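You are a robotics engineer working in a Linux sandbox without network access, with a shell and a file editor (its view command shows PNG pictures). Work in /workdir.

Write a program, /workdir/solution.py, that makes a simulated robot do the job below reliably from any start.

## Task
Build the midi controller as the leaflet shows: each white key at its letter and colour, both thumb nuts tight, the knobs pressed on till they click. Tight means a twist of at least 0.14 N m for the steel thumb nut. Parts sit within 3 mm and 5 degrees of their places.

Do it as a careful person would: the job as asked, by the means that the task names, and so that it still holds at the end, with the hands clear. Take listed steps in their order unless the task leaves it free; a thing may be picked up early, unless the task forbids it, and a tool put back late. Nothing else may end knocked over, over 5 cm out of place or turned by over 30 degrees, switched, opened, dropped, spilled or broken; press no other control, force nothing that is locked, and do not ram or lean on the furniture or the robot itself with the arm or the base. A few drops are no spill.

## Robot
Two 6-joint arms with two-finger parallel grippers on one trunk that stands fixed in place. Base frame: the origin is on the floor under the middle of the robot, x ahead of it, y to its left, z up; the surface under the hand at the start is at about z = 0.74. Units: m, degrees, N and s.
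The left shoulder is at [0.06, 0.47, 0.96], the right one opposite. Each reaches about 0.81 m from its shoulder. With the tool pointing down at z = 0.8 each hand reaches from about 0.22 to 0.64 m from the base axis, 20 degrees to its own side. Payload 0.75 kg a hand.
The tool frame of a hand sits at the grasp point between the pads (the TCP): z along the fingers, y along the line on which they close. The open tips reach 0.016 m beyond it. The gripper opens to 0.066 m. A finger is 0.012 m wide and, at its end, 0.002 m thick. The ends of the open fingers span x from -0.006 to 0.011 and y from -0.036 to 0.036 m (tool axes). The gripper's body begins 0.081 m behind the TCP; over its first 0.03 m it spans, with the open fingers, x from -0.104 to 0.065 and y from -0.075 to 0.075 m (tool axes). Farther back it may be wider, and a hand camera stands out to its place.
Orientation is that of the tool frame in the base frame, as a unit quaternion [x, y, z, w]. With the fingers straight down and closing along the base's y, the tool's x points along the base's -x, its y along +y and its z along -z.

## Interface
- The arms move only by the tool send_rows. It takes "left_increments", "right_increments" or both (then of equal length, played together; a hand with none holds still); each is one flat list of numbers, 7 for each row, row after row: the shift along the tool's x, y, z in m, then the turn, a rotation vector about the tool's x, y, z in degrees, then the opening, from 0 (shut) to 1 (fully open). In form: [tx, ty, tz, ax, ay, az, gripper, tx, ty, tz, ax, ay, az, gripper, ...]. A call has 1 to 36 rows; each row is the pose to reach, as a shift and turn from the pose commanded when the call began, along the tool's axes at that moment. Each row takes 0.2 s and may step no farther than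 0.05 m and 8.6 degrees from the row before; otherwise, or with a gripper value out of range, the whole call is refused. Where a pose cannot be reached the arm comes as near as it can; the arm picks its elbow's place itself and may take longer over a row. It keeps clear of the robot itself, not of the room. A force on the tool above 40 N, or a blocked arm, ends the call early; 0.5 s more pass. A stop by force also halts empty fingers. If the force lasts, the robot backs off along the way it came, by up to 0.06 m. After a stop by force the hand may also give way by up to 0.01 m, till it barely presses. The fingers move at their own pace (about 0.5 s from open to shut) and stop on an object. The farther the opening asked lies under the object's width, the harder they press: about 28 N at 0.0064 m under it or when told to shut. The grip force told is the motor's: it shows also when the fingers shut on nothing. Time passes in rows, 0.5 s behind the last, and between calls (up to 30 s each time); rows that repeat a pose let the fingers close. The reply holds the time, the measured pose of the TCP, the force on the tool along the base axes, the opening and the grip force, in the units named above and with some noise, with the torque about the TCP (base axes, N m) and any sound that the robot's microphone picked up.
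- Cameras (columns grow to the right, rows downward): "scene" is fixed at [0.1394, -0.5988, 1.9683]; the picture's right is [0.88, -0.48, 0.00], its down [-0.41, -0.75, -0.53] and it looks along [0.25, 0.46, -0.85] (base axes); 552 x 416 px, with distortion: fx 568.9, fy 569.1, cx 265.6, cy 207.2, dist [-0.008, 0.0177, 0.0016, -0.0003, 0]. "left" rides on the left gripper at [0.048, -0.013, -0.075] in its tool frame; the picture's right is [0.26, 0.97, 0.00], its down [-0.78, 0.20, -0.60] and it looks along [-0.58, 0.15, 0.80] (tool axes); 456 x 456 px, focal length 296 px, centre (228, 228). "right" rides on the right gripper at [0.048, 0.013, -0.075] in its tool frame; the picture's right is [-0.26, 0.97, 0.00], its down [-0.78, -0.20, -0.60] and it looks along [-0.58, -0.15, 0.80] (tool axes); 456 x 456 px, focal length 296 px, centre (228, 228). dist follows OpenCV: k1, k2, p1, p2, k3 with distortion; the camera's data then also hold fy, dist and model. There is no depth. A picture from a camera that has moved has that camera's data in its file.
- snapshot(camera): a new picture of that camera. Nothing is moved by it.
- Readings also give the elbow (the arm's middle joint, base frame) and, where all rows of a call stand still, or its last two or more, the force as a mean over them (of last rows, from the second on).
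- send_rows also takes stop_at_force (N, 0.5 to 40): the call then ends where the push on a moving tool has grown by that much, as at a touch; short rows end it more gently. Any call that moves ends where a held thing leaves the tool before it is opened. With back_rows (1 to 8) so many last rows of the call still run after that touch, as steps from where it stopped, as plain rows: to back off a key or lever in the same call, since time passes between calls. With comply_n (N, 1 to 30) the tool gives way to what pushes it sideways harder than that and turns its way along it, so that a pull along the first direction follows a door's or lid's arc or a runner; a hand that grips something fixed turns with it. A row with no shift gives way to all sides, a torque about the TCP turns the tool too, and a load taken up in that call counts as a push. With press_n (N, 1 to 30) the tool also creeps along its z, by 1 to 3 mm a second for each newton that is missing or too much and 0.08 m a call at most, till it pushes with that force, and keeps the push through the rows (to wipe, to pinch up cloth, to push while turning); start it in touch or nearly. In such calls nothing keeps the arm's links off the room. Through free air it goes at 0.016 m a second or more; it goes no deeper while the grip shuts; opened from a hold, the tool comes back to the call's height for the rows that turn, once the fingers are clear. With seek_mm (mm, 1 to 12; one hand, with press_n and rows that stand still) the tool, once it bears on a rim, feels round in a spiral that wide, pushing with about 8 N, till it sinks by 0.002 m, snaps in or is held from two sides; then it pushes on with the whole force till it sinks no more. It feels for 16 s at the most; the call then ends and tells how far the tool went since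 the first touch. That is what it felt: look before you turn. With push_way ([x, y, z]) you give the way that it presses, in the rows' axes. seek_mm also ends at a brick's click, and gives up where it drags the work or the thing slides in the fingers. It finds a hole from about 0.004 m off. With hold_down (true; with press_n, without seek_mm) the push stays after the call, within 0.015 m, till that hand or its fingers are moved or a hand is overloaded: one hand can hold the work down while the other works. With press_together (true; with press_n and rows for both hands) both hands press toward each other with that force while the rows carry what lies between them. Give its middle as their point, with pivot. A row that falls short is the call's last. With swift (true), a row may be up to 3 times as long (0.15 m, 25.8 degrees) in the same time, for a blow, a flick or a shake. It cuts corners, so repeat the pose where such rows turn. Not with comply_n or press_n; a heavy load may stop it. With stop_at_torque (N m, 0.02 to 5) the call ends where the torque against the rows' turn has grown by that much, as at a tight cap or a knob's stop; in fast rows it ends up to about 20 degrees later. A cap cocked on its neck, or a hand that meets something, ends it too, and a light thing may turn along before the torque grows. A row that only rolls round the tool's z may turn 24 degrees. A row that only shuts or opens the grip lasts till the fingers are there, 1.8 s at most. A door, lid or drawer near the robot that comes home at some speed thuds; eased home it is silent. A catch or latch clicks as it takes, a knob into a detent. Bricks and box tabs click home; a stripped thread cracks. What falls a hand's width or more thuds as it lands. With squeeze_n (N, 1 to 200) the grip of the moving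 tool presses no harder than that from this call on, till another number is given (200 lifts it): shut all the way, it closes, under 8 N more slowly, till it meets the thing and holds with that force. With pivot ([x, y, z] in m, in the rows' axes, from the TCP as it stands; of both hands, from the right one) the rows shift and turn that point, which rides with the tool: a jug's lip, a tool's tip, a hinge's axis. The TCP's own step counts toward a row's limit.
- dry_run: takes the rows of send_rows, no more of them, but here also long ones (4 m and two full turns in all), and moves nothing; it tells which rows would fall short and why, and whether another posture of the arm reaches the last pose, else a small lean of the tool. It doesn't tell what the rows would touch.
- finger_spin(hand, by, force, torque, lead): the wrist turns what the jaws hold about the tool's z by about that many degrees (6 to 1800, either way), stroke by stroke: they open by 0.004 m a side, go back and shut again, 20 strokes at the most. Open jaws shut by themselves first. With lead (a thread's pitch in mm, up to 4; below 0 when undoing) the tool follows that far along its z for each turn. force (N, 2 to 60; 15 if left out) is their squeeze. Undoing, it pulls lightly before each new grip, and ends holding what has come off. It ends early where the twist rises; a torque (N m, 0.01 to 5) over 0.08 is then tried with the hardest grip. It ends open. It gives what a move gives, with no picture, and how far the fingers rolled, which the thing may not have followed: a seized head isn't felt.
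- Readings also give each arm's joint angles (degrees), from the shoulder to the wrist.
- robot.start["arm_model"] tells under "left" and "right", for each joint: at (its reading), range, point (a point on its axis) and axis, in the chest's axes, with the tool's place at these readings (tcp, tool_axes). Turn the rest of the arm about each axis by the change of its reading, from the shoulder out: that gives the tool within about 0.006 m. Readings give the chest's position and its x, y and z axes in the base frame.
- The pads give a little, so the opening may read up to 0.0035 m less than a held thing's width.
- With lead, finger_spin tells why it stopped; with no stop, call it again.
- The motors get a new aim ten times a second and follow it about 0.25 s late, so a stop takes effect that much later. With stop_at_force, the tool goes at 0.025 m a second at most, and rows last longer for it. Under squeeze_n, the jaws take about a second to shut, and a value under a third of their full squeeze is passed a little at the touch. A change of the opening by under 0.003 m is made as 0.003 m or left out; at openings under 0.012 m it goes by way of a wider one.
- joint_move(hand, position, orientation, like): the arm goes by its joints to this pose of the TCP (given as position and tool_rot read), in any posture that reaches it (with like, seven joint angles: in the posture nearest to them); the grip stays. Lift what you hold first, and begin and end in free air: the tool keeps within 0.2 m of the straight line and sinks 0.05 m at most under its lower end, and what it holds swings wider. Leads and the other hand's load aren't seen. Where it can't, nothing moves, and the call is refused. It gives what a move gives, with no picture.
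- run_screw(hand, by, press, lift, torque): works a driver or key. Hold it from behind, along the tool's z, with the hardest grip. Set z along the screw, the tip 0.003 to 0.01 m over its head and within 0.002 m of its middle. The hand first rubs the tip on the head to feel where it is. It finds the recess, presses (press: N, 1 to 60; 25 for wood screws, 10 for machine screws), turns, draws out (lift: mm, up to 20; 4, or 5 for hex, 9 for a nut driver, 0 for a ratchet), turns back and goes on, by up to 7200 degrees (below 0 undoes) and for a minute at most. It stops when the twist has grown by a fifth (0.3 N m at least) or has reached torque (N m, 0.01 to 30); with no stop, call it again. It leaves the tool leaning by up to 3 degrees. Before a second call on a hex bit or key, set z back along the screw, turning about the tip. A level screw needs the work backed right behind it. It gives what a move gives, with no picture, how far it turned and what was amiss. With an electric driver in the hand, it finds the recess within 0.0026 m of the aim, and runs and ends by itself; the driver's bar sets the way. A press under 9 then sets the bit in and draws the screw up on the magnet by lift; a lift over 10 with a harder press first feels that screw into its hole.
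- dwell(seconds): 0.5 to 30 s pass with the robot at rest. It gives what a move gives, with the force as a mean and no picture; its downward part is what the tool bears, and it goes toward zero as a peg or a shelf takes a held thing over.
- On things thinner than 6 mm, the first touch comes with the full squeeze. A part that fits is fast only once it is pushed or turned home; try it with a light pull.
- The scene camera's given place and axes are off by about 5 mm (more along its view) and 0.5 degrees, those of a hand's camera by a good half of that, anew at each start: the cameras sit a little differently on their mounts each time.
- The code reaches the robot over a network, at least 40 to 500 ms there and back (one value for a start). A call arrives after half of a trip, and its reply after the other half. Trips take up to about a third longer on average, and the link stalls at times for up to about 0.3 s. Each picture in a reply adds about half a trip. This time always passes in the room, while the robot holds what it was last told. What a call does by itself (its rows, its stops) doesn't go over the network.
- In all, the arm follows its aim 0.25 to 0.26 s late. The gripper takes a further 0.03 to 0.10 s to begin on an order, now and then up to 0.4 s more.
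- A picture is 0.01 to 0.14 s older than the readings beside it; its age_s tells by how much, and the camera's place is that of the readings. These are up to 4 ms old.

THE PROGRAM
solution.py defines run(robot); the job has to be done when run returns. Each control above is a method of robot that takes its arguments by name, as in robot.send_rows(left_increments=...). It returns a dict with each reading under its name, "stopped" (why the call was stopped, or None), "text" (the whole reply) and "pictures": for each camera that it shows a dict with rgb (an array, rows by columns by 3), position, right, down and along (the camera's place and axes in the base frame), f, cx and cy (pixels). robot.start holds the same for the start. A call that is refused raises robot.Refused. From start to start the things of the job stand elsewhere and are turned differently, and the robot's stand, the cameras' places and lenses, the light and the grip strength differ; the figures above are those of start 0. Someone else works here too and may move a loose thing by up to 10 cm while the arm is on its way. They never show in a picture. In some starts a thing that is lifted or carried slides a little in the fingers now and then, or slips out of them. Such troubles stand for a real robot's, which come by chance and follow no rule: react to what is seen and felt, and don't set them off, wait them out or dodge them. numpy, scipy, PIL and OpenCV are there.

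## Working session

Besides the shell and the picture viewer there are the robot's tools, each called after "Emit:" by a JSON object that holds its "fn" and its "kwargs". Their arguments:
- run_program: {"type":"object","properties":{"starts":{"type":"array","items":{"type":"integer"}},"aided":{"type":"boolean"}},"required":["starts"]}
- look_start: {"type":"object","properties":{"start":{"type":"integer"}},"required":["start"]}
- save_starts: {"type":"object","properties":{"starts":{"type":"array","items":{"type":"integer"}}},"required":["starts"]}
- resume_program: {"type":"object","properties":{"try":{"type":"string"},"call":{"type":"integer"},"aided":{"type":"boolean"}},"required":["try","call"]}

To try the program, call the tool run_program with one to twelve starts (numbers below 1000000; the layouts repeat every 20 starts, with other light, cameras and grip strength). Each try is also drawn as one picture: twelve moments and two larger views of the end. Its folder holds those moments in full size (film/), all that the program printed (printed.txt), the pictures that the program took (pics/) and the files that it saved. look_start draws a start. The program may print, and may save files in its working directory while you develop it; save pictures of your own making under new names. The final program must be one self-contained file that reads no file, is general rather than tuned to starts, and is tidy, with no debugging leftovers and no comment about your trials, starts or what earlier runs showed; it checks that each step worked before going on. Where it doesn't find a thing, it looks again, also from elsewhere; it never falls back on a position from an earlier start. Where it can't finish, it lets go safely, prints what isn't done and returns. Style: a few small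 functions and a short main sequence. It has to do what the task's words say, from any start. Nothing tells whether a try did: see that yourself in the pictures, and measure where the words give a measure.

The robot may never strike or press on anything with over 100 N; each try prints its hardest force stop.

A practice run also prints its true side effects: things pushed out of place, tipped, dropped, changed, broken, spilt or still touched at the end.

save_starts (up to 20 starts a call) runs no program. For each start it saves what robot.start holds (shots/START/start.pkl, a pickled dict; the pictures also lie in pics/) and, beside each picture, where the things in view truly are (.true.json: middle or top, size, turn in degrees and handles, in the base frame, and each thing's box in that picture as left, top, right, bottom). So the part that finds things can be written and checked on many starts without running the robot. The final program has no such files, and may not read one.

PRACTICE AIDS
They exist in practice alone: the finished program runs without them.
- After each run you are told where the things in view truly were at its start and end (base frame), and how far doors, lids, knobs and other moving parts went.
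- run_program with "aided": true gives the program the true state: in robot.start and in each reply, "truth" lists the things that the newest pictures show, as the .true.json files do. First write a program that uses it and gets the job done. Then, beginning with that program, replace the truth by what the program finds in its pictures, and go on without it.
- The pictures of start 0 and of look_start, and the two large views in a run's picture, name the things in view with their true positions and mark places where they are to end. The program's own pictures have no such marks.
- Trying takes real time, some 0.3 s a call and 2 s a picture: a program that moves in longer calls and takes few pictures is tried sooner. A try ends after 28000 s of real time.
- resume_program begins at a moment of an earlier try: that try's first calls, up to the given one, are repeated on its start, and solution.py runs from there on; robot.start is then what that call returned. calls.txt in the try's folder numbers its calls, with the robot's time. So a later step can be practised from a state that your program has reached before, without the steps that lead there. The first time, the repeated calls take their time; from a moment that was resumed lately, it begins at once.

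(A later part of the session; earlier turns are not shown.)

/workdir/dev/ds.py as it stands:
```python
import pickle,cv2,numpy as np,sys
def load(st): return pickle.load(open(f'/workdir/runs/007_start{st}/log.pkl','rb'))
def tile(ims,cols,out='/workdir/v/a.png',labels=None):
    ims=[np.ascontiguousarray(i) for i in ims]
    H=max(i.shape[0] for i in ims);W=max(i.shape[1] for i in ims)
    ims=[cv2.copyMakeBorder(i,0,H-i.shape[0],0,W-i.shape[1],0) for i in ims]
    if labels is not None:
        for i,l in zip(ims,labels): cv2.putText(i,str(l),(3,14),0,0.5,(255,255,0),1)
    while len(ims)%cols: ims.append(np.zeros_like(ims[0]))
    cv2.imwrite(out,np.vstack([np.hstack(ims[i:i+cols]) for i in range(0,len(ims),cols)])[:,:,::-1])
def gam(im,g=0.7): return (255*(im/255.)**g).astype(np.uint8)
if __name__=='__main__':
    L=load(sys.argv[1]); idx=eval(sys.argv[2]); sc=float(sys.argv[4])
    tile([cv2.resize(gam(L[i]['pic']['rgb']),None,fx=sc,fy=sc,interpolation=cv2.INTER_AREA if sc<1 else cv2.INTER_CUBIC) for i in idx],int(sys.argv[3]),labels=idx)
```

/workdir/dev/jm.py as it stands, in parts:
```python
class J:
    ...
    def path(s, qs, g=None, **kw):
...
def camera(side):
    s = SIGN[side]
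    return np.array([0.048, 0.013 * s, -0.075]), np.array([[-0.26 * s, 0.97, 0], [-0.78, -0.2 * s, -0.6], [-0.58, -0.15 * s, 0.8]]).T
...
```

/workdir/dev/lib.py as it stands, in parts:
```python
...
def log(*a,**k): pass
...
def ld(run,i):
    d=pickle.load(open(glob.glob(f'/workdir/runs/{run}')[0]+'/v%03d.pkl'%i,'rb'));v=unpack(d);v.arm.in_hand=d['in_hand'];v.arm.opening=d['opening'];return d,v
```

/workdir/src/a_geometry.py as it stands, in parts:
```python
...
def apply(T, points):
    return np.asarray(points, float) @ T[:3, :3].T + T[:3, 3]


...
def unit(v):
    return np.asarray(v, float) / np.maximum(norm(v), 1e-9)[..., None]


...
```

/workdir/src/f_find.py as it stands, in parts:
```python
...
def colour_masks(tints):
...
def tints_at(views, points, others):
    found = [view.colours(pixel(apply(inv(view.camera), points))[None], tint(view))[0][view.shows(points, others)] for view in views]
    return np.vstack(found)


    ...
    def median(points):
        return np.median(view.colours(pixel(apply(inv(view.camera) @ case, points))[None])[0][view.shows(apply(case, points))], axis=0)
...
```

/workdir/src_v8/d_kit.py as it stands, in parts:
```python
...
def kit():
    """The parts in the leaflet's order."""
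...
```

```bash
cd /workdir; cat src/k_job.py src/z_main.py; cat dev/m5.py dev/mk.sh dev/mkr.sh dev/ev.sh dev/lg.sh
```

```text
# ---------------------------------------------------------------- the job


def recover(bench, part):
    """After a mishap: frees the hands and finds the part again, unless it is still held."""
    for arm in bench.arms:
        if arm.held and arm.empty():
            arm.held.T, arm.held = arm.tool() @ arm.in_hand, None
        if not arm.held and arm.grip == 0 and arm.opening > 3:
            arm.set_grip(arm.opening + 9)
        if not arm.parked:
            arm.rise(30)
    if not any(arm.held for arm in bench.arms):
        find(bench, part)


def carry(bench, part, move):
    if move is None:
        return shove(bench, part)
    arm, grip, goal = move
    log('MOVE', part.name, arm.side, np.array(grip.tips), grip.pitch, grip.flip, goal if isinstance(goal, str) else (goal[:3, 3], round(heading(goal))), 't', arm.reply['clock'])  # DEV
    part.shun(grip, 1)  # a grip that fails is not the first choice next time
    fetch(bench, bench.use(arm), part, grip)
    if not isinstance(goal, str):
        set_down(bench, arm, goal)
    elif goal == 'seat':
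        install(bench, arm)
    else:
        hand_over(bench, arm)
    part.shun(grip, -1)


def next_move(bench, part):
    """Plans the part's next move, with a fresh look at the table if it has to be put down there."""
    move = plan_move(bench, part)
    if move is None or not isinstance(move[2], str):
        target = bench.case[:3, 3] - (150, 0, 0) if move is None else move[2][:3, 3]
        bench.map(look_down(bench.nearest_arm(target) if move is None else bench.use(move[0]), target))
        move = plan_move(bench, part)
    return move


def put_away(bench, arm):
    """Puts the held part on the nearest free spot: upright if it is held so, else as it can lie, else as it hangs."""
    part, held = arm.held, Grip((0, 0, 0), arm.width, 0, 0)
    held.T = inv(arm.in_hand)
    toppled = [turn('y', 90), turn('x', 180)] if part.round else [turn('x', angle) for angle in (90, -90, 180)]
    for rest in [np.eye(4), *toppled, pose((DOWN @ arm.in_hand)[:3, :3])]:
        move = stopover(bench, part, [{(arm, held): 0}], lambda at: norm(at - arm.tool()[:3, 3]) / 100, rest, 6)
        if move:
            return set_down(bench, bench.use(arm), move[2])
    raise Stuck(f'there is no room to put the {part.name} down')


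def advance(bench, part):
    """One move on the part's way from where it is to being fast in its seat."""
    if part.seated:
        (tighten if part.kind == 'nut' else press)(bench, part)
    else:
        carry(bench, part, next_move(bench, part))


def persist(bench, part, action, done):
    """Repeats an action on the part till it is done, getting over mishaps."""
    upset, searches = False, 0
    for _ in range(24):
        holder = next((arm for arm in bench.arms if arm.held), None)
        try:
            if upset:
                upset = False
                recover(bench, part)
            elif holder:
                put_away(bench, holder)
            elif done():
                return
            elif part.T is not None:
                action(bench, part)
            elif searches < 2:
                searches += 1
                survey(bench)
                upset = part.T is None
            else:
                raise Stuck(f'the {part.name} is not to be found')
        except Mishap as mishap:
            print(f'{part.name}: {mishap}')
            log('MISHAP', mishap)  # DEV
            upset = True
    raise Stuck(f'the {part.name} would not go in')


def clear_away(bench, part, case):
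    move = plan_aside(bench, part, case) or next_move(bench, part)
    if move and str(move[2]) == 'seat':
        raise Stuck(f'there is no room for the {part.name}')
    carry(bench, part, move)


def pull(bench, target):
    """Draws the case by its front bar to target."""
    def cost(arm, pitch, tool):
        return abs(pitch) / 30 + strain(stretch(arm.side, inv(arm.base) @ bench.case @ tool)) + abs(arm.joints(bench.case @ tool)[5]) / 200
    grips = [(arm, pitch, BAR @ Grip((0, 0, 0), 12.5, pitch, flip).T) for arm in bench.arms for pitch in range(-30, 31, 6) for flip in (0, 1)]
    arm, _, tool = min(grips, key=lambda grip: cost(*grip))
    bench.use(arm).travel(vantage(bench.case @ tool))
    if not see_case(bench, [arm.look()]):
        raise Mishap('the case is not where it was')
    aim = bench.case @ tool
    close_on(arm, aim, 12.5)
    for _ in range(10):
        miss = (target @ tool - arm.tool())[:2, 3]
        if norm(miss) < 3:
            break
        aim = shift(*miss * min(0.8, 11 / norm(miss))) @ aim
        arm.glide(aim)
        log('  pull', gap(target @ tool, arm.tool()), arm.force)  # DEV
    arm.glide(arm.tool())
    bench.case = arm.tool() @ inv(tool)
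    let_go(arm)
    remember(bench, arm)
    log('  drawn', gap(bench.home, bench.case))  # DEV


def precarious(bench, part):
    """Whether the part leans or lies on its side close to the table's edge, where it may slide or roll off."""
    return part.T[2, 2] < 0.98 and not on_table(bench.ground, apply(part.T, part.middle), 42)


def prepare(bench):
    """Puts parts aside that lie badly, then draws the case a little toward the robot, so that the hands reach its back."""
    def placed_well(part):
        return part.T is None or not (precarious(bench, part) or far > 8 and CASE.touches(part.shape, inv(target) @ part.T, 16))
    far = np.mean([(inv(arm.base) @ bench.home)[0, 3] for arm in bench.arms]) - 480
    target = bench.home @ shift(-np.clip(far, 0, 36))
    remember(bench, bench.use(bench.arms[1]))
    for part in bench.parts:
        persist(bench, part, functools.partial(clear_away, case=target), functools.partial(placed_well, part))
    if far > 8:
        persist(bench, bench.parts[0], lambda *_: pull(bench, target), lambda: gap(target, bench.case)[0] < 8)


def build(bench):
    survey(bench)
    checkpoint(bench, 'survey')  # DEV
    prepare(bench)
    checkpoint(bench, 'drawn')  # DEV
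    for part in bench.parts:
        persist(bench, part, advance, lambda: part.seated and part.fast)
        print(f'{part.name}: in place')
        checkpoint(bench, part.name)  # DEV


def withdraw(bench):
    """Puts down what is still held and takes the hands clear."""
    for arm in bench.arms:
        if arm.held:
            with contextlib.suppress(Stuck, Mishap):
                put_away(bench, arm)
        with contextlib.suppress(Mishap):
            arm.park()


def run(robot):
    bench = Bench(robot)
    try:
        build(bench)
    except (Stuck, Mishap) as reason:
        print(f'Giving up: {reason}.')
    withdraw(bench)
    undone = [part.name for part in bench.parts if not (part.seated and part.fast)]
    print('Not done: ' + ', '.join(undone) if undone else 'The controller is built.')
import traceback
def run(robot):
    b=dev_bench(robot);st=which(robot);log('start',st)
    try:
        if b.home is None: build(b)
        else:
            for p in b.parts:
                persist(b,p,advance,lambda:p.seated and p.fast);checkpoint(b,p.name)
    except Exception as e:
        print(traceback.format_exc()[-300:]);log(traceback.format_exc())
    checkpoint(b,'end')
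    withdraw(b)
    print(sum(p.seated and p.fast for p in b.parts),'of 19',b.robot.n)
#!/bin/bash
# usage: mk.sh main.py  -> solution.py from src/*.py (without the z_ main) plus main
cd /workdir; cat src/[a-z]_*.py dev/devtools.py "$1" > solution.py; python3 -m py_compile solution.py
#!/bin/bash
# usage: mkr.sh main.py run:checkpoint ... ; prints the calls to resume from
cd /workdir; m=$1; shift; python3 - "$@" <<'P' > /tmp/state.py
import sys,glob,pickle,zlib,base64
S=[]
for a in sys.argv[1:]:
    r,t=a.split(':');d=glob.glob('/workdir/runs/'+r)[0];S.append(pickle.load(open(f'{d}/ck_{t}.pkl','rb')));print(d.split('/')[-1],S[-1]['n'],file=sys.stderr)
print('STATES=pickle.loads(zlib.decompress(base64.b64decode(%r)))'%base64.b64encode(zlib.compress(pickle.dumps(S))))
P
cat src/[a-z]_*.py dev/devtools.py /tmp/state.py "$m" > solution.py; python3 -m py_compile solution.py
#!/bin/bash
# ev.sh run [from] [to] : main events
sed -n "/${2:-start}/,/${3:-NEVERMORE}/p" /workdir/runs/$1/log.txt | grep -E "^(MOVE|DROP|MISHAP|find|closer|STROKE|Traceback|  SAID)|Error|Stuck" | sed -E 's/array//g; s/np.float64//g; s/ +/ /g; s/\[ /[/g' | cut -c1-${5:-150} | head -${4:-70}
#!/bin/bash
# lg.sh run from to
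sed -n "/$2/,/$3/p" /workdir/runs/$1/log.txt | sed -E 's/array//g; s/np.float64//g; s/ +/ /g; s/\[ /[/g' | cut -c1-${5:-140} | head -${4:-60}
```

```bash
cd /workdir; cat dev/devtools.py; cat dev/lib.py dev/ed.py; cat dev/sh2.py
```

```text
import pickle,time,base64,zlib
np.set_printoptions(suppress=True,precision=2,linewidth=170)
def pack(v): return dict(rgb=v.rgb.astype(np.uint8),camera=v.camera,covered=np.packbits(v.covered),q=v.q,tool=v.tool,side=v.arm.side,mat=v.arm.mat_colour,mount=v.arm.mount)
def save(name,x): pickle.dump(x,open(name+'.pkl','wb'))
SHOTS=[]
def shot(view,items,tag=''):
    im=cv2.resize((255*(view.rgb/255)**0.7).astype(np.uint8),None,fx=1.5,fy=1.5,interpolation=cv2.INTER_CUBIC)
    for k,(shape,T) in enumerate(items):
        rows=view.edges(shape,T,[o for o in items if o[0] is not shape])
        if len(rows):
            for p in (view.project(rows,T)[0]+0.5)*1.5-0.5: cv2.circle(im,tuple((p*16).round().astype(int)),10,[(0,255,255),(255,255,0),(255,0,255),(0,255,0)][k%4],-1,cv2.LINE_AA,4)
    cv2.putText(im,tag,(5,20),0,0.6,(255,255,0),2);SHOTS.append(tag);save('v%03d'%len(SHOTS),pack(view)|dict(rgb=cv2.imencode('.png',view.rgb.astype(np.uint8))[1],items=[T for _,T in items],tag=tag,opening=view.arm.opening,in_hand=view.arm.in_hand,truth=view.arm.robot.truth));log('  shot',len(SHOTS),tag);cv2.imwrite('s%03d.jpg'%len(SHOTS),im[...,::-1],[1,88])
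LOGF=open('log.txt','w') if __name__!='__main__' else None
def log(*a,**k): print(*a,file=LOGF,flush=True,**k)

class Counted:
    """Counts calls; keeps truth."""
    def __init__(s,robot,n=0,start=None): s.robot,s.n,s.start,s.Refused,s.truth,s.last,s.clock=robot,n,start or robot.start,robot.Refused,None,None,0
    def __getattr__(s,name):
        def f(**k):
            s.n+=1;r=getattr(s.robot,name)(**k);s.last=name;s.clock=r.get('clock')
            extra=[l for l in r['text'].split('\n') if not l.startswith(('left_','right_','clock','chest')) and name!='snapshot' and 'joints allow' not in l and 'stops so far' not in l]
            if extra: log('  SAID',s.n,extra)
            if name=='snapshot': s.truth=r.get('truth')
            return r
        return f
ARMKEYS='camera_bias base mount zero calibrated mat_colour grip gripped in_hand width parked commanded planned synced q opening force'.split()
def state_of(b):
    return dict(n=b.robot.n,before=b.before and (pack(b.before[0])|dict(rgb=cv2.imencode('.png',b.before[0].rgb.astype(np.uint8))[1]),b.before[1]),case=b.case,home=b.home,ground=b.ground,bare=b.bare,parts=[{k:v for k,v in vars(p).items() if k in('T','seated','fast')} for p in b.parts],
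           arms=[{k:getattr(a,k) for k in ARMKEYS}|dict(held=a.held and b.parts.index(a.held),reply={k:v for k,v in a.reply.items() if k not in('pictures','truth','arm_model')}) for a in b.arms])
def checkpoint(b,tag):
    save('ck_'+tag.replace(' ','_').replace('#','s'),state_of(b));save('trace',TRACE);log('CHECKPOINT',tag,b.robot.n,'cpu',round(time.process_time()))
def dev_bench(robot):
    if 'STATES' not in globals() or robot.start['clock']<1: return Bench(Counted(robot))
    STATE=min(STATES,key=lambda S:abs(max(a['reply']['clock'] for a in S['arms'])-robot.start['clock'])+sum(norm(np.array(max((a['reply'] for a in S['arms']),key=lambda r:r['clock'])[s+'_joint angles'])-robot.start[s+'_joint angles']) for s in SIGN))
    st=dict(robot.start);st['pictures']={s:dict(right=[1,0,0],down=[0,1,0],along=[0,0,1],position=[0,0,0]) for s in SIGN};st['stopped']=None
    b=Bench(Counted(robot,STATE['n'],st))
    for k in('case','home','ground','bare'): setattr(b,k,STATE[k])
    if STATE.get('before'):
        d,c=STATE['before'];v=View(cv2.imdecode(d['rgb'],1),d['camera'],np.unpackbits(d['covered'])[:456*456].reshape(456,456)>0);v.tool=d['tool'];v.arm=b.arms[d['side']=='right'];b.before=v,c
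    for p,d in zip(b.parts,STATE['parts']): vars(p).update(d)
    for a,d in zip(b.arms,STATE['arms']): vars(a).update(d);a.held=None if d['held'] is None else b.parts[d['held']]
    return b
TRACE=[]
def trace(a,kind,q):
    r=a.reply;s=a.side
    TRACE.append(dict(kind=kind,side=s,n=getattr(a.robot,'n',0),call=getattr(a.robot,'last',None),t=getattr(a.robot,'clock',0),q=q,aim=inverse(s,a.commanded) if hasattr(a,'commanded') else q,planned=getattr(a,'planned',q),F=a.force,M=r[s+'_moment'],w=a.opening,g=r[s+'_gripper_force']))
def said(a): return [l for l in a.reply['text'].split('\n') if not l.startswith(('left_','right_','clock','chest'))]
SIG={(0.3344, 0.1139, 0.9953): 0, (0.3335, 0.1171, 1.0508): 1, (0.2883, 0.015, 1.0469): 2, (0.2776, 0.0818, 1.0841): 3, (0.342, 0.0878, 1.0338): 4, (0.3756, 0.1818, 1.0033): 5, (0.3418, 0.0884, 1.0255): 6, (0.35, 0.0401, 0.9662): 7, (0.3459, 0.0703, 1.0095): 8, (0.3408, 0.0925, 1.0078): 9, (0.3715, 0.1916, 1.0103): 10, (0.3274, 0.1335, 1.0185): 11, (0.3791, 0.1758, 0.9992): 12, (0.2857, 0.042, 1.0352): 13, (0.3362, 0.1101, 1.0368): 14, (0.3455, 0.0722, 1.023): 15, (0.28, 0.0715, 1.0535): 16, (0.3472, 0.0633, 0.9918): 17, (0.3449, 0.0767, 1.0289): 18, (0.3511, 0.0257, 0.9658): 19}
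def which(robot): return SIG[min(SIG,key=lambda s:norm(np.array(s)-robot.start["left_position"]))]
import glob,pickle,sys,os,time
for _f in sorted(glob.glob('/workdir/src/*.py')):
    if os.path.basename(_f)<os.environ.get('UPTO','z'): exec(compile(open(_f).read(),_f,'exec'))
from ds import load,tile,gam
np.set_printoptions(suppress=True,precision=2,linewidth=170)
def given(p): return pose(Rotation.from_matrix(np.array([p['right'],p['down'],p['along']]).T).as_matrix(),np.array(p['position'])*1000)
def nominal_mount(side):
    s={'left':-1,'right':1}[side]
    return shift(48.2,12.75*s,-74.6)@turn('z',-90+14.85*s)@turn('x',36.68)@turn('z',180)
def draw(view,items,sc=2,others=(),mask=False):
    im=cv2.resize(gam(view.rgb.astype(np.uint8)),None,fx=sc,fy=sc,interpolation=cv2.INTER_CUBIC)
    if mask:
        m=cv2.resize(view.covered.astype(np.uint8),None,fx=sc,fy=sc); cv2.drawContours(im,cv2.findContours(m,cv2.RETR_LIST,cv2.CHAIN_APPROX_NONE)[0],-1,(255,0,255),1)
    for k,(shape,T) in enumerate(items):
        rows=view.edges(shape,T,others)
        if not len(rows): continue
        uv,n,_=view.project(rows,T)
        for p in (uv+0.5)*sc-0.5: cv2.circle(im,tuple((p*16).round().astype(int)),12,[(0,255,255),(255,255,0),(255,0,255),(0,255,0)][k%4],-1,cv2.LINE_AA,4)
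    return im
def bundle(make,P,free,obs,iters=3,prior=3.0,bloom=True,verbose=True,reaches=(4,2)):
    """obs: list of dict(view,T,others,spread[,prior]); refines geometry P[free] with per-view poses eliminated."""
    P=dict(P);P0=dict(P)
    for it in range(iters):
        S=make(P);Sd=[]
        for k in free:
            Q=dict(P);Q[k]+=1e-3;Sd.append(make(Q))
        n=len(free)+1;H=np.zeros((n,n));g=np.zeros(n);E=[];sh=[]
        for o in obs:
            v=o['view'];sp=o.get('spread',[10,10,10,3,3,3]);f=fit(v,S,o['T'],o.get('prior',o['T']),sp,o.get('others',()),reaches=reaches);o['T']=f.T;o['fit']=f
            if not f.count: continue
            eye=apply(inv(f.T),v.camera[:3,3]);allr=S.outline(eye)
            rows,found,normal,w=f.found
            idx=np.array([np.argmin(norm(allr[:,:6]-r[:6])) for r in rows])
            uv,nn,m=v.project(allr[idx],f.T);e=((found-uv)*normal).sum(1);J=np.einsum('ni,nij->nj',normal,m)
            G=np.zeros((len(e),n))
            for j,sd in enumerate(Sd):
                a=sd.outline(eye)
                if len(a)==len(allr): G[:,j]=((v.project(a[idx],f.T)[0]-uv)*normal).sum(1)/1e-3
            if bloom:
                c=v.colours(np.stack([found+1.5*normal,found-1.5*normal],1)).mean(2);G[:,-1]=(c[:,1]-c[:,0])/(c.sum(1)+20)*2
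            A=np.linalg.inv(J.T@(J*w[:,None])+np.diag(1/np.array(sp,float)**2));B=J.T@(G*w[:,None])
            H+=G.T@(G*w[:,None])-B.T@A@B;g+=G.T@(w*e)-B.T@A@(J.T@(w*e)-gap(o.get('prior',f.T),f.T)/np.array(sp,float)**2);E.append(np.sqrt((w*e*e).sum()/w.sum()));sh.append(f.share)
        H+=np.eye(n)/prior**2;g[:-1]-=np.array([P[k]-P0[k] for k in free])/prior**2
        d=np.linalg.solve(H,g)
        for k,x in zip(free,d): P[k]+=x
    sd=np.sqrt(np.diag(np.linalg.inv(H)))
    if verbose: print('rms',np.mean(E).round(3),'share',np.mean(sh).round(3),'bloom',d[-1].round(2),' '.join(f'{k}={P[k]:.2f}'+(f'({s:.1f})' if s>0.1 else '') for k,s in zip(free,sd)))
    return P
_L={}
def dsview(st,i,margin=4):
    if 'cal' not in _L: _L['cal']=pickle.load(open('/workdir/dev/cal.pkl','rb'))
    if st not in _L: _L[st]=load(st)
    c=_L['cal'][st,i];e=_L[st][i]
    v=View(e['pic']['rgb'],c['cam'],finger_mask(c['mount'],e['read'][e['side']+'_gripper_width']*1000,margin));v.cal=c;v.truth=e['truth'];return v
def plan_view(v,T,xr,yr,res,grid=10):
    """picture of plane z=0 of T; x to the right, y up"""
    X,Y=np.meshgrid(np.arange(xr[0],xr[1],res),np.arange(yr[1],yr[0],-res))
    uv=pixel(apply(inv(v.camera)@T,np.dstack([X,Y,0*X]))).astype(np.float32)
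    im=gam(np.clip(cv2.remap(v.rgb,uv,None,cv2.INTER_CUBIC),0,255))
    for x in np.arange(np.ceil(xr[0]/grid)*grid,xr[1],grid):
        u=int((x-xr[0])/res);im[-5:,u]=(0,255,255);cv2.putText(im,'%d'%x,(u-8,im.shape[0]-7),0,0.3,(0,255,255))
    for y in np.arange(np.ceil(yr[0]/grid)*grid,yr[1],grid):
        u=min(int((yr[1]-y)/res),len(im)-1);im[u,:5]=(0,255,255);cv2.putText(im,'%d'%y,(6,u+3),0,0.3,(0,255,255))
    return im
class _A: pass
def unpack(d):
    if d['rgb'].ndim<3: d=d|dict(rgb=cv2.imdecode(d['rgb'],1))
    v=View(d['rgb'],d['camera'],np.unpackbits(d['covered'])[:456*456].reshape(456,456)>0);v.q=d['q'];v.tool=d['tool'];v.arm=_A();v.arm.mat_colour=d['mat'];v.arm.side=d['side'];v.arm.mount=d['mount'];return v
PAL=dict(mat=(90,120,90),grey=(20,20,20),wood=(200,170,110),cheek=(130,70,40),felt=(230,0,0),blue=(60,110,220),orange=(255,140,0),green=(0,220,0),white=(255,255,255))
def planpic(m):
    im=np.full(m['mat'].shape+(3,),(70,0,70),np.uint8)
    for k,c in PAL.items(): im[m[k]]=c
    return np.ascontiguousarray(im[::-1,::-1])
def log(*a,**k): pass
def shot(*a): pass
def save(*a): pass
def trace(*a): pass
class FR:
    def __init__(s): s.start=pickle.load(open('/workdir/shots/0/start.pkl','rb'))
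def bench_from(run,tag):
    D=pickle.load(open(glob.glob(f'/workdir/runs/{run}')[0]+f'/ck_{tag}.pkl','rb'));b=Bench(FR())
    for k in('case','home','ground','bare'): setattr(b,k,D[k])
    for p,d in zip(b.parts,D['parts']): vars(p).update(d)
    for a,d in zip(b.arms,D['arms']): vars(a).update(d);a.held=None if d['held'] is None else b.parts[d['held']]
    b.part={p.name:p for p in b.parts};return b
def pic_view(b,run,name,opening=66):
    import json
    f=glob.glob(f'/workdir/runs/{run}')[0]+'/pics/'+name;j=json.load(open(f+'.json'));a=b.arms['right' in name]
    q=inverse(a.side,pose(at=-a.camera_bias)@camera_pose(j)@inv(a.nominal_mount))
    v=View(cv2.imread(f+'.png')[...,::-1],a.tool(q)@a.mount,finger_mask(a.mount,opening,6));v.q,v.tool,v.arm=q,a.tool(q),a;return v
def rectify(v,T,z,x0,x1,y0,y1,s=6):
    X,Y=np.meshgrid(np.arange(x0,x1,1/s),np.arange(y1,y0,-1/s));uv=pixel(apply(inv(v.camera)@T,np.dstack([X,Y,X*0+z]))).astype(np.float32)
    im=cv2.remap(v.rgb,uv,None,cv2.INTER_CUBIC);return (255*(np.clip(im,0,255)/255)**0.6).astype(np.uint8)
def ld(run,i):
    d=pickle.load(open(glob.glob(f'/workdir/runs/{run}')[0]+'/v%03d.pkl'%i,'rb'));v=unpack(d);v.arm.in_hand=d['in_hand'];v.arm.opening=d['opening'];return d,v
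def sub(f,a,b):
    f='/workdir/src/'+[x for x in __import__('os').listdir('/workdir/src') if x.startswith(f+'_')][0] if len(f)==1 else f
    s=open(f).read(); assert s.count(a)==1,(f,s.count(a),a); open(f,'w').write(s.replace(a,b))
def between(f,a,z,b):
    f='/workdir/src/'+[x for x in __import__('os').listdir('/workdir/src') if x.startswith(f+'_')][0]
    s=open(f).read(); i=s.index(a); j=s.index(z,i+1) if z else len(s); open(f,'w').write(s[:i]+b+s[j:])
import sys,cv2,numpy as np,glob
# sh2.py run:i,j run:k ...
fs=[]
for a in sys.argv[1:]:
    r,l=a.split(':');fs+=[f'/workdir/runs/{r}/'+('s%03d.jpg'%int(i) if i.isdigit() else i) for i in l.split(',')]
n=len(fs);c=1 if n==1 else 2 if n<=4 else 3 if n<=9 else 4;sz=min(684,1500//c)
ims=[cv2.resize(cv2.imread(f),(sz,sz),interpolation=cv2.INTER_AREA) for f in fs]
while len(ims)%c: ims.append(np.zeros_like(ims[0]))
cv2.imwrite('/workdir/v/a.png',np.vstack([np.hstack(ims[i:i+c]) for i in range(0,len(ims),c)]))
```

```bash
cd /workdir; for s in 30 39 34; do echo == $s; grep -nE "knob|MISHAP" runs/029_start$s/log.txt | sed -n '/MOVE orange/,$p' | sed -E 's/array//g; s/np.float64//g; s/ +/ /g; s/\[ /[/g' | cut -c1-170 | head -36; done
```

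```text
== 30
965:MOVE orange knob right [1.43 0. 5. ] 20 1 (([420., 36., 749.]), 0) t 2889.2
966: part orange knob 0.97 0.97 23 [0.67 0.12 0.36 -0.09 -0. -0. ]
967: shot 166 fetch orange knob
972: part orange knob 0.07 0.98 23 [-2.66 -1.65 -0.08 0.11 -0.09 0. ]
973: shot 167 down orange knob
974:MISHAP the orange knob is not where it was put
976: seat orange knob 0.0 0.27 4 [-0.06 0.01 2.78]
977:find orange knob [((1.1), ([419., 33., 749.])), ((1.15), ([419., 33., 749.])), ((0.0), ([579., 123., 804.]))] 3
979: seat orange knob 0.0 0.13 12 [0.04 0.03 1.25]
980:closer orange knob False 1.16 [418.59 33.15 749.67] [-0.01 0. 1. ]
981: shot 168 closer orange knob
982: shot 169 closer orange knob
983:MOVE orange knob left [1.79 0. 5. ] 25 1 seat t 2956.3
984: part orange knob 0.07 0.98 23 [-0.31 -0.21 -0.02 0.01 -0.01 -0. ]
985: shot 170 fetch orange knob
986:MISHAP the orange knob is not where it was
988: seat orange knob 0.0 0.3 8 [-0.04 0.03 2.7 ]
989:find orange knob [((1.16), ([419., 33., 750.])), ((1.11), ([419., 33., 750.])), ((0.0), ([579., 123., 804.]))] 3
991: seat orange knob 0.0 0.13 12 [0.04 0.04 1.52]
992:closer orange knob False 1.16 [418.77 33.15 749.26] [-0.01 0. 1. ]
993: shot 171 closer orange knob
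994: shot 172 closer orange knob
995:MOVE orange knob left [1.79 0. 5. ] 25 1 seat t 3004.7
996: part orange knob 0.05 0.98 23 [-0.1 0.09 0.04 0. -0. -0. ]
997: shot 173 fetch orange knob
998:MISHAP the orange knob is not where it was
1000: seat orange knob 0.0 0.32 8 [-0.03 0.04 2.79]
1001:find orange knob [((1.1), ([418., 33., 750.])), ((1.13), ([418., 33., 750.])), ((0.0), ([579., 123., 804.]))] 3
1003: seat orange knob 0.0 0.12 11 [0.01 0.03 1.43]
1004:closer orange knob False 1.16 [418.9 33.12 750.01] [-0.02 0.01 1. ]
1005: shot 174 closer orange knob
1006: shot 175 closer orange knob
1007:MOVE orange knob left [1.79 0. 5. ] 25 1 seat t 3053.0
1008: part orange knob 0.1 0.98 23 [-0.09 -0.17 -0.08 -0.01 -0. 0. ]
1009: shot 176 fetch orange knob
1010:MISHAP the orange knob is not where it was
== 39
677:MOVE orange knob right [2.14 0. 5. ] 30 1 seat t 2046.8
678: part orange knob 0.97 0.97 23 [0.25 -0.28 0.35 0. -0.05 0. ]
679: shot 120 fetch orange knob
686: shot 121 hover orange knob
688:MISHAP row 1 steps farther than a row can; nothing moved
691: part orange knob 0.36 0.98 23 [1.15 0.37 0.3 0.06 -0. 0. ]
692: shot 122 down orange knob
693:MISHAP the orange knob is not where it was put
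695: seat orange knob 0.0 0.27 6 [-0.07 0.06 4.01]
696:find orange knob [((1.17), ([365., -12., 749.])), ((1.17), ([365., -12., 749.])), ((0.0), ([528., 4., 805.]))] 3
698: seat orange knob 0.0 0.24 30 [-0. 0.07 3.08]
699:closer orange knob False 1.16 [365.01 -12.03 748.96] [-0.02 0. 1. ]
700: shot 123 closer orange knob
701: shot 124 closer orange knob
702:MOVE orange knob left [1.79 0. 5. ] 25 1 seat t 1706.2
703: part orange knob 0.02 0.98 23 [0.27 -0.06 -0.09 -0.01 -0.01 -0. ]
704: shot 125 fetch orange knob
705:MISHAP the orange knob is not where it was
707: seat orange knob 0.0 0.33 6 [-0.08 0.04 3.79]
708:find orange knob [((1.17), ([365., -12., 751.])), ((1.15), ([365., -12., 751.])), ((0.0), ([528., 4., 805.]))] 3
710: seat orange knob 0.0 0.19 25 [0.03 0.02 3.46]
711:closer orange knob False 1.16 [364.79 -12.03 750.03] [-0.01 0. 1. ]
712: shot 126 closer orange knob
713: shot 127 closer orange knob
714:MOVE orange knob left [1.79 0. 5. ] 25 1 seat t 2137.9
715: part orange knob 0.02 0.98 23 [0.1 -0.09 -0.36 -0.07 -0.04 -0. ]
716: shot 128 fetch orange knob
717:MISHAP the orange knob is not where it was
719: seat orange knob 0.0 0.26 6 [-0.06 0.07 3.97]
720:find orange knob [((1.17), ([365., -12., 749.])), ((1.16), ([365., -12., 749.])), ((0.0), ([528., 4., 805.]))] 3
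722: seat orange knob 0.0 0.22 26 [0.07 0.05 2.98]
723:closer orange knob False 1.16 [364.8 -12.11 749.42] [-0. 0. 1.]
724: shot 129 closer orange knob
725: shot 130 closer orange knob
726:MOVE orange knob left [1.79 0. 5. ] 25 1 seat t 2183.1
727: part orange knob 0.02 0.98 23 [0.02 -0.17 -0.13 0.01 -0.02 0. ]
== 34
1068:MOVE orange knob right [1.43 0. 5. ] 20 1 (([388., 28., 749.]), 0) t 2504.4
1069: part orange knob 0.97 0.97 23 [0.19 -0.29 0.28 -0.02 0.03 -0. ]
1070: shot 192 fetch orange knob
1075: part orange knob 0.16 0.98 23 [-0.68 -1.28 -0.53 -0.04 -0.04 0. ]
1076: shot 193 down orange knob
1077:MISHAP the orange knob is not where it was put
1079: seat orange knob 0.0 0.0 0 [0. 0. 0.]
1080:find orange knob [((1.17), ([388., 27., 748.])), ((1.15), ([388., 27., 748.])), (0.0, ([547., 97., 801.]))] 3
1082: seat orange knob 0.0 0.18 14 [-0.04 0.02 2.23]
1083:closer orange knob False 1.17 [387.82 27.47 749.33] [-0. -0. 1.]
1084: shot 194 closer orange knob
1085: shot 195 closer orange knob
1086:MOVE orange knob left [1.43 0. 5. ] 20 1 seat t 2556.4
1087: part orange knob 0.11 0.98 23 [0.08 0.17 0.02 -0.01 0. -0. ]
1088: shot 196 fetch orange knob
1089:MISHAP the orange knob is not where it was
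1091: seat orange knob 0.0 0.0 0 [0. 0. 0.]
1092:find orange knob [((1.16), ([388., 27., 749.])), ((1.04), ([388., 27., 749.])), (0.0, ([547., 97., 801.]))] 3
1094: seat orange knob 0.0 0.12 7 [0.02 0.03 1.27]
1095:closer orange knob False 1.17 [388.08 27.33 749.28] [-0.01 0.01 1. ]
1096: shot 197 closer orange knob
1097: shot 198 closer orange knob
1098:MOVE orange knob left [0. 0. 5.] 0 0 seat t 2597.9
1099: part orange knob 0.97 0.97 23 [0.23 -0.04 0.19 -0.09 0.07 0. ]
1100: shot 199 fetch orange knob
1107: shot 200 hover orange knob
1113: shot 201 end orange knob
1116: seat orange knob 0.86 0.86 63 [0.14 0.12 1.23]
1117: shot 202 in orange knob
1118: shot 203 in orange knob
1128: shot 204 pressed orange knob
1129:CHECKPOINT orange knob 2072 cpu 169
1130:MOVE green knob right [2.86 0. 5. ] 40 1 (([388., 28., 749.]), 0) t 2673.8
1131: part green knob 0.97 0.97 51 [0.27 0.05 -0.32 1.24 0.02 -0. ]
1132: shot 205 fetch green knob
1137: part green knob 0.96 0.96 22 [0.89 -0.54 0.1 0.06 -0.02 0. ]
```

```bash
cd /workdir; python3 dev/sh2.py 029_start30:167,170,173 029_start39:122,125,128 029_start34:193,196,199
```

```text
(no output)
```

View /workdir/v/a.png

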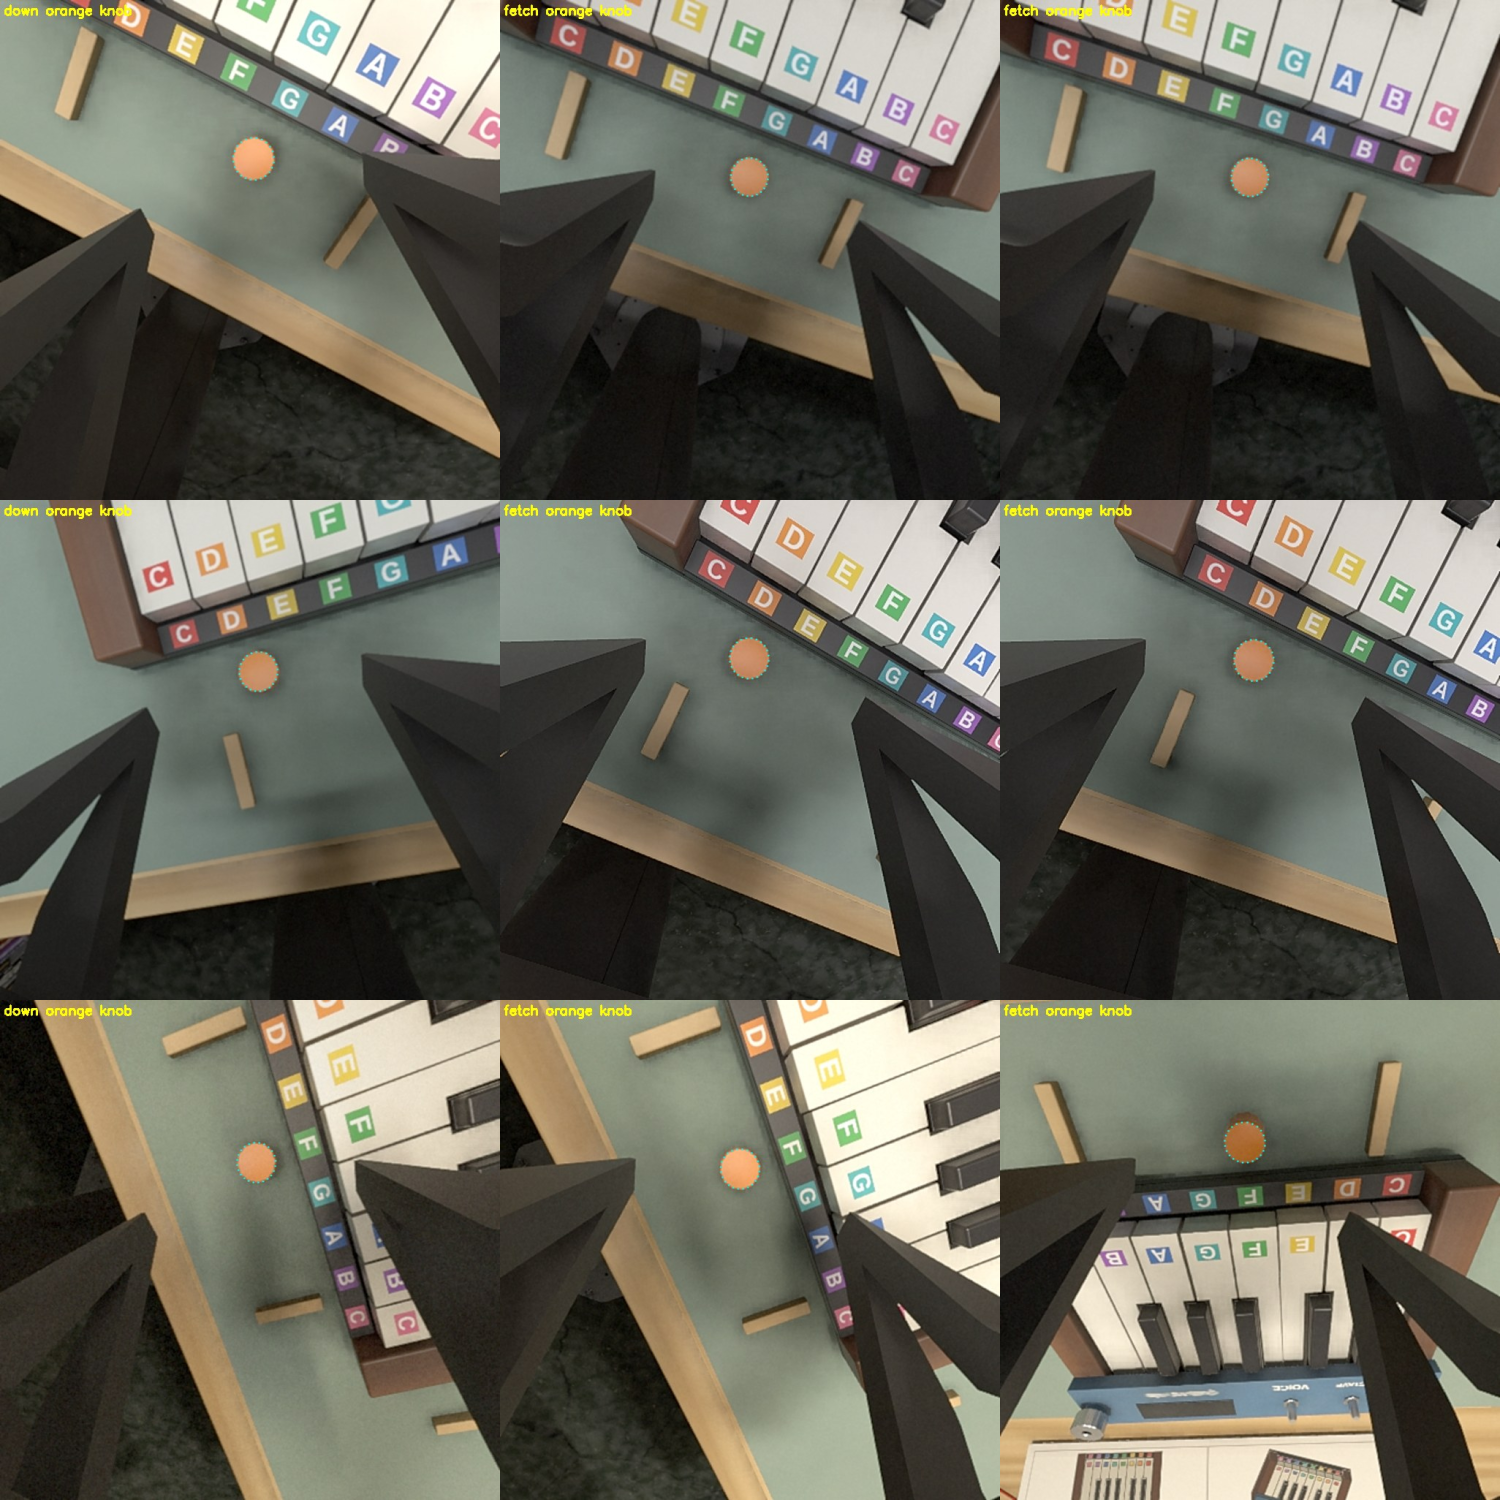

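```bash
cat > /tmp/a.py <<'E'
from lib import *
import re
P={p.name:p for p in kit()}
rows=[]
for d in sorted(glob.glob('/workdir/runs/02[6789]_start*')):
    run=os.path.basename(d)
    for l in open(d+'/log.txt'):
        m=re.match(r'  shot (\d+) (fetch|down|in|pressed|closer) (\w+ knob|\w+ thumb nut)',l)
        if m:
            D,v=ld(run,int(m[1]));p=P[m[3]];T=D['items'][-1]
            t=tints_at([v],apply(T,p.inside),())
            if not len(t): continue
            k=colour_masks(t)
            rows.append((p.colour,k[p.colour].mean(),run,m[1],m[2],np.median(t,0),unit(v.camera[:3,3]-T[:3,3])[2]))
for c in ('orange','green','steel'):
    R=sorted([r for r in rows if r[0]==c],key=lambda r:r[1])
    print(c,len(R),np.percentile([r[1] for r in R],[5,10,25,50]))
    A=np.array([r[5] for r in R]);print(np.percentile(A,[1,5,50,95,99],axis=0))
    seen=set()
    for r in R[:60]:
        if (r[2],r[4]) in seen: continue
        seen.add((r[2],r[4]));print('  ',round(r[1],2),r[2:5],r[5],round(r[6],2))
        if len(seen)>11: break
E
cd /workdir; dev/py /tmp/a.py
```

```text
orange 212 [0.   0.02 0.42 0.93]
[[ 0.14 -1.43 -0.81]
 [ 0.53 -1.29 -0.62]
 [ 0.67 -0.61  0.31]
 [ 0.78 -0.32  0.81]
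 [ 0.8   0.1   0.91]]
   0.0 ('028_start5', '60', 'in') [0.14 0.1  0.2 ] 1.0
   0.0 ('029_start30', '188', 'fetch') [ 0.59 -0.32  0.91] 1.0
   0.0 ('029_start36', '114', 'down') [ 0.6  -0.31  0.32] 1.0
   0.0 ('029_start36', '120', 'in') [ 0.61 -0.35  0.69] 1.0
   0.0 ('029_start36', '122', 'pressed') [ 0.61 -0.35  0.58] 1.0
   0.0 ('029_start39', '134', 'fetch') [ 0.62 -0.34  0.66] 0.99
   0.0 ('029_start42', '137', 'in') [ 0.6  -0.32  0.29] 1.0
   0.0 ('029_start42', '139', 'pressed') [ 0.6  -0.32  0.24] 1.0
   0.02 ('029_start37', '137', 'in') [ 0.59 -0.34  0.52] 1.0
   0.03 ('029_start30', '167', 'down') [ 0.59 -0.34  0.78] 1.0
   0.04 ('029_start48', '138', 'in') [ 0.51 -0.31  0.7 ] 0.99
   0.05 ('029_start37', '139', 'pressed') [ 0.6  -0.34  0.5 ] 0.99
green 110 [0.1  0.36 0.8  0.99]
[[-0.77 -0.88 -1.11]
 [-0.73 -0.71 -0.78]
 [-0.5  -0.48  0.17]
 [-0.28 -0.3   0.58]
 [ 0.13  0.1   0.67]]
   0.0 ('028_start8', '35', 'in') [0.13 0.09 0.37] 0.98
   0.1 ('029_start34', '207', 'fetch') [-0.29 -0.31  0.46] 1.0
   0.34 ('029_start48', '146', 'pressed') [-0.31 -0.32  0.58] 1.0
   0.37 ('029_start34', '278', 'down') [-0.3  -0.33  0.27] 1.0
   0.42 ('029_start32', '198', 'down') [-0.32 -0.32  0.59] 1.0
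   0.48 ('029_start42', '146', 'pressed') [-0.32 -0.33  0.13] 0.99
   0.54 ('029_start48', '144', 'in') [-0.33 -0.33  0.67] 0.99
   0.56 ('029_start36', '126', 'in') [-0.33 -0.33  0.28] 0.99
   0.56 ('029_start42', '144', 'in') [-0.33 -0.33  0.21] 1.0
   0.59 ('028_start5', '104', 'closer') [-0.32 -0.34  0.57] 0.99
   0.6 ('029_start31', '159', 'down') [-0.34 -0.36  0.38] 1.0
   0.68 ('029_start31', '160', 'fetch') [-0.36 -0.35  0.38] 0.99
steel 227 [0.33 0.59 0.83 0.92]
[[-0.01 -0.09 -1.58]
 [ 0.08 -0.   -0.23]
 [ 0.12  0.1   0.58]
 [ 0.14  0.13  1.33]
 [ 0.15  0.2   1.5 ]]
   0.0 ('028_start14', '22', 'closer') [ 0.14 -0.16 -1.89] 0.92
   0.0 ('028_start5', '21', 'fetch') [-0.01 -0.01  0.36] 0.99
   0.06 ('029_start37', '123', 'fetch') [ 0.05 -0.03 -0.22] 0.47
   0.18 ('029_start48', '117', 'fetch') [-0.01  0.    0.04] 0.61
   0.21 ('028_start8', '12', 'fetch') [-0.   -0.01  0.02] 0.63
   0.22 ('028_start12', '7', 'fetch') [ 0.1  -0.09 -1.73] 0.54
   0.22 ('029_start58', '135', 'fetch') [-0.01 -0.    0.01] 0.64
   0.22 ('028_start18', '26', 'fetch') [ 0.  -0.  -0.2] 0.63
   0.25 ('029_start46', '5', 'fetch') [ 0.33 -0.29 -0.92] 0.57
   0.31 ('029_start37', '122', 'closer') [-0.01 -0.01 -0.23] 0.97
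   0.37 ('029_start32', '7', 'fetch') [ 0.12 -0.01 -1.14] 0.48
   0.52 ('028_start5', '37', 'closer') [ 0.1   0.02 -0.06] 0.8
```

```bash
cd /workdir; sed -n '1130,$p' runs/029_start34/log.txt | sed -E 's/array//g; s/np.float64//g; s/ +/ /g; s/\[ /[/g' | grep -vE "^(closer|find| seat| case)" | cut -c1-150 | sed -n '1,125p'
```

```text
MOVE green knob right [2.86 0. 5. ] 40 1 (([388., 28., 749.]), 0) t 2673.8
 part green knob 0.97 0.97 51 [0.27 0.05 -0.32 1.24 0.02 -0. ]
 shot 205 fetch green knob
settle 0 [-0.84 0.1 -0.76 -0.84 0.14 -0.9 ]
 grip 17.4 [1.15 0.25 -0.76 0.16 0.13 -0.2 ]
 held 0.98 10 [0.2 -0.01 -0.49 -0. 0.31 -0. ] w 17.4
settle 0 [-0.69 -2.15 -2.48 -0.79 -2.18 -2.41]
 part green knob 0.96 0.96 22 [0.89 -0.54 0.1 0.06 -0.02 0. ]
 shot 206 down green knob
MOVE green knob left [1.43 0. 5. ] 20 1 seat t 2667.7
 part green knob 0.2 0.98 23 [-0.81 -1.04 0.04 0.1 -0.03 -0. ]
 shot 207 fetch green knob
MISHAP the green knob is not where it was
 shot 208 closer green knob
 shot 209 closer green knob
MOVE green knob left [1.43 0. 5. ] 20 1 seat t 2746.3
 part green knob 0.2 0.98 23 [0.17 -0.04 0.03 -0.01 0.01 0. ]
 shot 210 fetch green knob
MISHAP the green knob is not where it was
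 shot 211 closer green knob
 shot 212 closer green knob
MOVE green knob left [1.43 0. 5. ] 20 1 seat t 2772.6
 part green knob 0.24 0.97 23 [0.31 -0.4 0.25 -0.03 0.01 -0. ]
 shot 213 fetch green knob
MISHAP the green knob is not where it was
 shot 214 closer green knob
 shot 215 closer green knob
MOVE green knob left [3.57 0. 5. ] 50 1 seat t 2799.7
 SAID 2150 ["left hand out of reach, approached as far as the arm can: row 16 (row 16: the arm would meet the robot's body; short by 0.01 m and 0.0 de
 SAID 2151 ["left hand out of reach, approached as far as the arm can: row 1 (row 1: the arm would meet the robot's body; short by 0.016 m and 0.0 deg
 part green knob 0.96 0.96 24 [-1.42 -0.4 0.18 -0.11 -0.05 0. ]
 shot 216 fetch green knob
 SAID 2153 ["left hand out of reach, approached as far as the arm can: row 1 (row 1: the arm would meet the robot's body; short by 0.014 m and 2.0 deg
 refused
 SAID 2155 ["left hand out of reach, approached as far as the arm can: row 1 (row 1: the arm would meet the robot's body; short by 0.012 m and 1.0 deg
 refused
 SAID 2157 ["left hand out of reach, approached as far as the arm can: row 1 (row 1: the arm would meet the robot's body; short by 0.017 m and 1.0 deg
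 SAID 2158 ['stopped (left hand): the force on the tool passed its limit at 40 N (the readings are from after the stop); the commanded pose is now the
MISHAP stopped (left hand): the force on the tool passed its limit at 40 N (the readings are from after the stop); the commanded pose is now the measu
 shot 217 closer green knob
 shot 218 closer green knob
MOVE green knob left [1.43 0. 5. ] 20 1 seat t 2834.6
 part green knob 0.24 0.98 23 [0.04 0.02 0.08 -0.02 -0. -0. ]
 shot 219 fetch green knob
MISHAP the green knob is not where it was
 shot 220 closer green knob
 shot 221 closer green knob
MOVE green knob left [1.43 0. 5. ] 20 1 seat t 2860.9
 part green knob 0.21 0.97 23 [-0.05 -0. 0.15 0.02 0.01 0. ]
 shot 222 fetch green knob
MISHAP the green knob is not where it was
 shot 223 closer green knob
 shot 224 closer green knob
MOVE green knob left [3.57 0. 5. ] 50 1 seat t 2887.3
 SAID 2204 ["left hand out of reach, approached as far as the arm can: row 16 (row 16: the arm would meet the robot's body; short by 0.011 m and 0.0 d
 SAID 2205 ["left hand out of reach, approached as far as the arm can: row 1 (row 1: the arm would meet the robot's body; short by 0.017 m and 0.0 deg
 part green knob 0.96 0.96 24 [-1.54 0.29 0.13 -0.05 -0.05 -0. ]
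 shot 225 fetch green knob
 SAID 2207 ["left hand out of reach, approached as far as the arm can: row 1 (row 1: the arm would meet the robot's body; short by 0.01 m and 0.0 degr
 refused
 SAID 2209 ["left hand out of reach, approached as far as the arm can: row 1 (row 1: the arm would meet the robot's body; short by 0.011 m and 1.0 deg
settle 0 [0.04 0.8 -0.59 0.12 0.8 -0.45]
 grip 17.4 [-1. -0.35 0.72 0.08 -0.41 -0.46]
 held 0.67 10 [0.86 0. -0.19 0.01 -0.05 0.01] w 17.4
 pin 0.0 0 [1. 0.]
 miss [-29.53 7.38 21.92]
 shot 226 hover green knob
settle 2 [-0.3 -0.11 -0.65]
 sink [-0.33 1.59 -0.16] [-3.3 3.9 4.7]
 sink [2.27 -0.89 7.24] [-4.8 5.2 7.5]
 held 0.67 9 [0.95 0.02 -0.08 0. 0.45 0. ] w 17.4
 end [2.49 -0.94 7.24] drop 1.9144776256058549
 shot 227 end green knob
 held 0.69 9 [0.99 0.01 0.03 -0. 0.36 -0. ] w 17.4
 pin 0.0 0 [1. 0.]
 miss [-25.58 -7.57 24.13]
 shot 228 hover green knob
settle 0 [0.29 -0.34 0.45]
 sink [0.28 0.26 0.78] [-3.5 5. 3.7]
 sink [3.07 -1.14 8.36] [-4.5 5.8 9.4]
 held 0.67 10 [1.03 0.01 -0.04 0.01 -0.07 0. ] w 17.4
 end [2.96 -1.12 8.45] drop 0.7886061984024764
 shot 229 end green knob
 held 0.75 11 [1.15 0.05 0.04 0. 0.69 0. ] w 17.4
 pin 0.0 0 [1. 0.]
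 miss [-24.41 5.51 16.6 ]
 shot 230 hover green knob
settle 3 [0.55 0.07 0.83]
 sink [1.15 1.75 0.05] [-4.2 6.1 3. ]
 sink [3.64 -0.72 7.44] [-4.9 8. 6.4]
 held 0.92 11 [1.56 0.08 0.61 0.01 6.59 0.01] w 17.4
 end [5.31 -0.11 7.44] drop 1.5777216517238912
 shot 231 end green knob
 held 0.87 11 [0.13 0.09 -0.13 0.01 -0.04 0.01] w 17.4
 pin 0.99 10 [-0.04 -0.06]
 miss [-26.5 -3.99 20.18]
 shot 232 hover green knob
settle 3 [0.13 0.01 0.35]
 sink [0.19 1.41 0.45] [-3.5 5.1 4.5]
 sink [2.01 1.04 7.82] [-3.9 5.2 8.2]
 held 0.92 12 [0.17 0.03 -0.24 0. 0.14 0. ] w 17.4
 end [1.98 1.09 7.93] drop 0.7271166179020838
 shot 233 end green knob
 held 0.87 11 [0.2 0.06 -0.17 0.01 0.03 0.01] w 17.4
 pin 0.0 0 [1. 0.]
 miss [-22.25 -2.47 19.68]
 shot 234 hover green knob
settle 1 [0.39 -0.2 0.82]
 sink [1.03 0.83 0.85] [0.3 -0.5 3.3]
 sink [2.76 0.26 8.12] [-2.1 1.9 9.7]
 held 0.92 12 [0.22 0.04 -0.17 0.01 0.06 0.01] w 17.4
 end [2.77 0.28 8.13] drop 0.7031576802465906
 shot 235 end green knob
 held 0.93 12 [0.26 0.05 -0.16 0.01 0.03 0.01] w 17.4
 pin 0.94 17 [-0.05 0.01]
 miss [-25.95 -8.83 19.28]
 shot 236 hover green knob
settle 3 [0.1 -0.26 0.01]
 sink [0.06 0.86 0.73] [-0.3 0.3 3.4]
 sink [1.79 0.46 8.11] [-4.9 4.2 8.5]
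 held 0.92 12 [0.24 0.04 -0.2 0.01 0.1 0.01] w 17.4
 end [1.75 0.46 8.13] drop 0.6899603670398164
 shot 237 end green knob
 held 0.94 12 [0.25 0.04 -0.24 0. 0.16 0. ] w 17.4
 pin 0.97 12 [0.01 -0.07]
```

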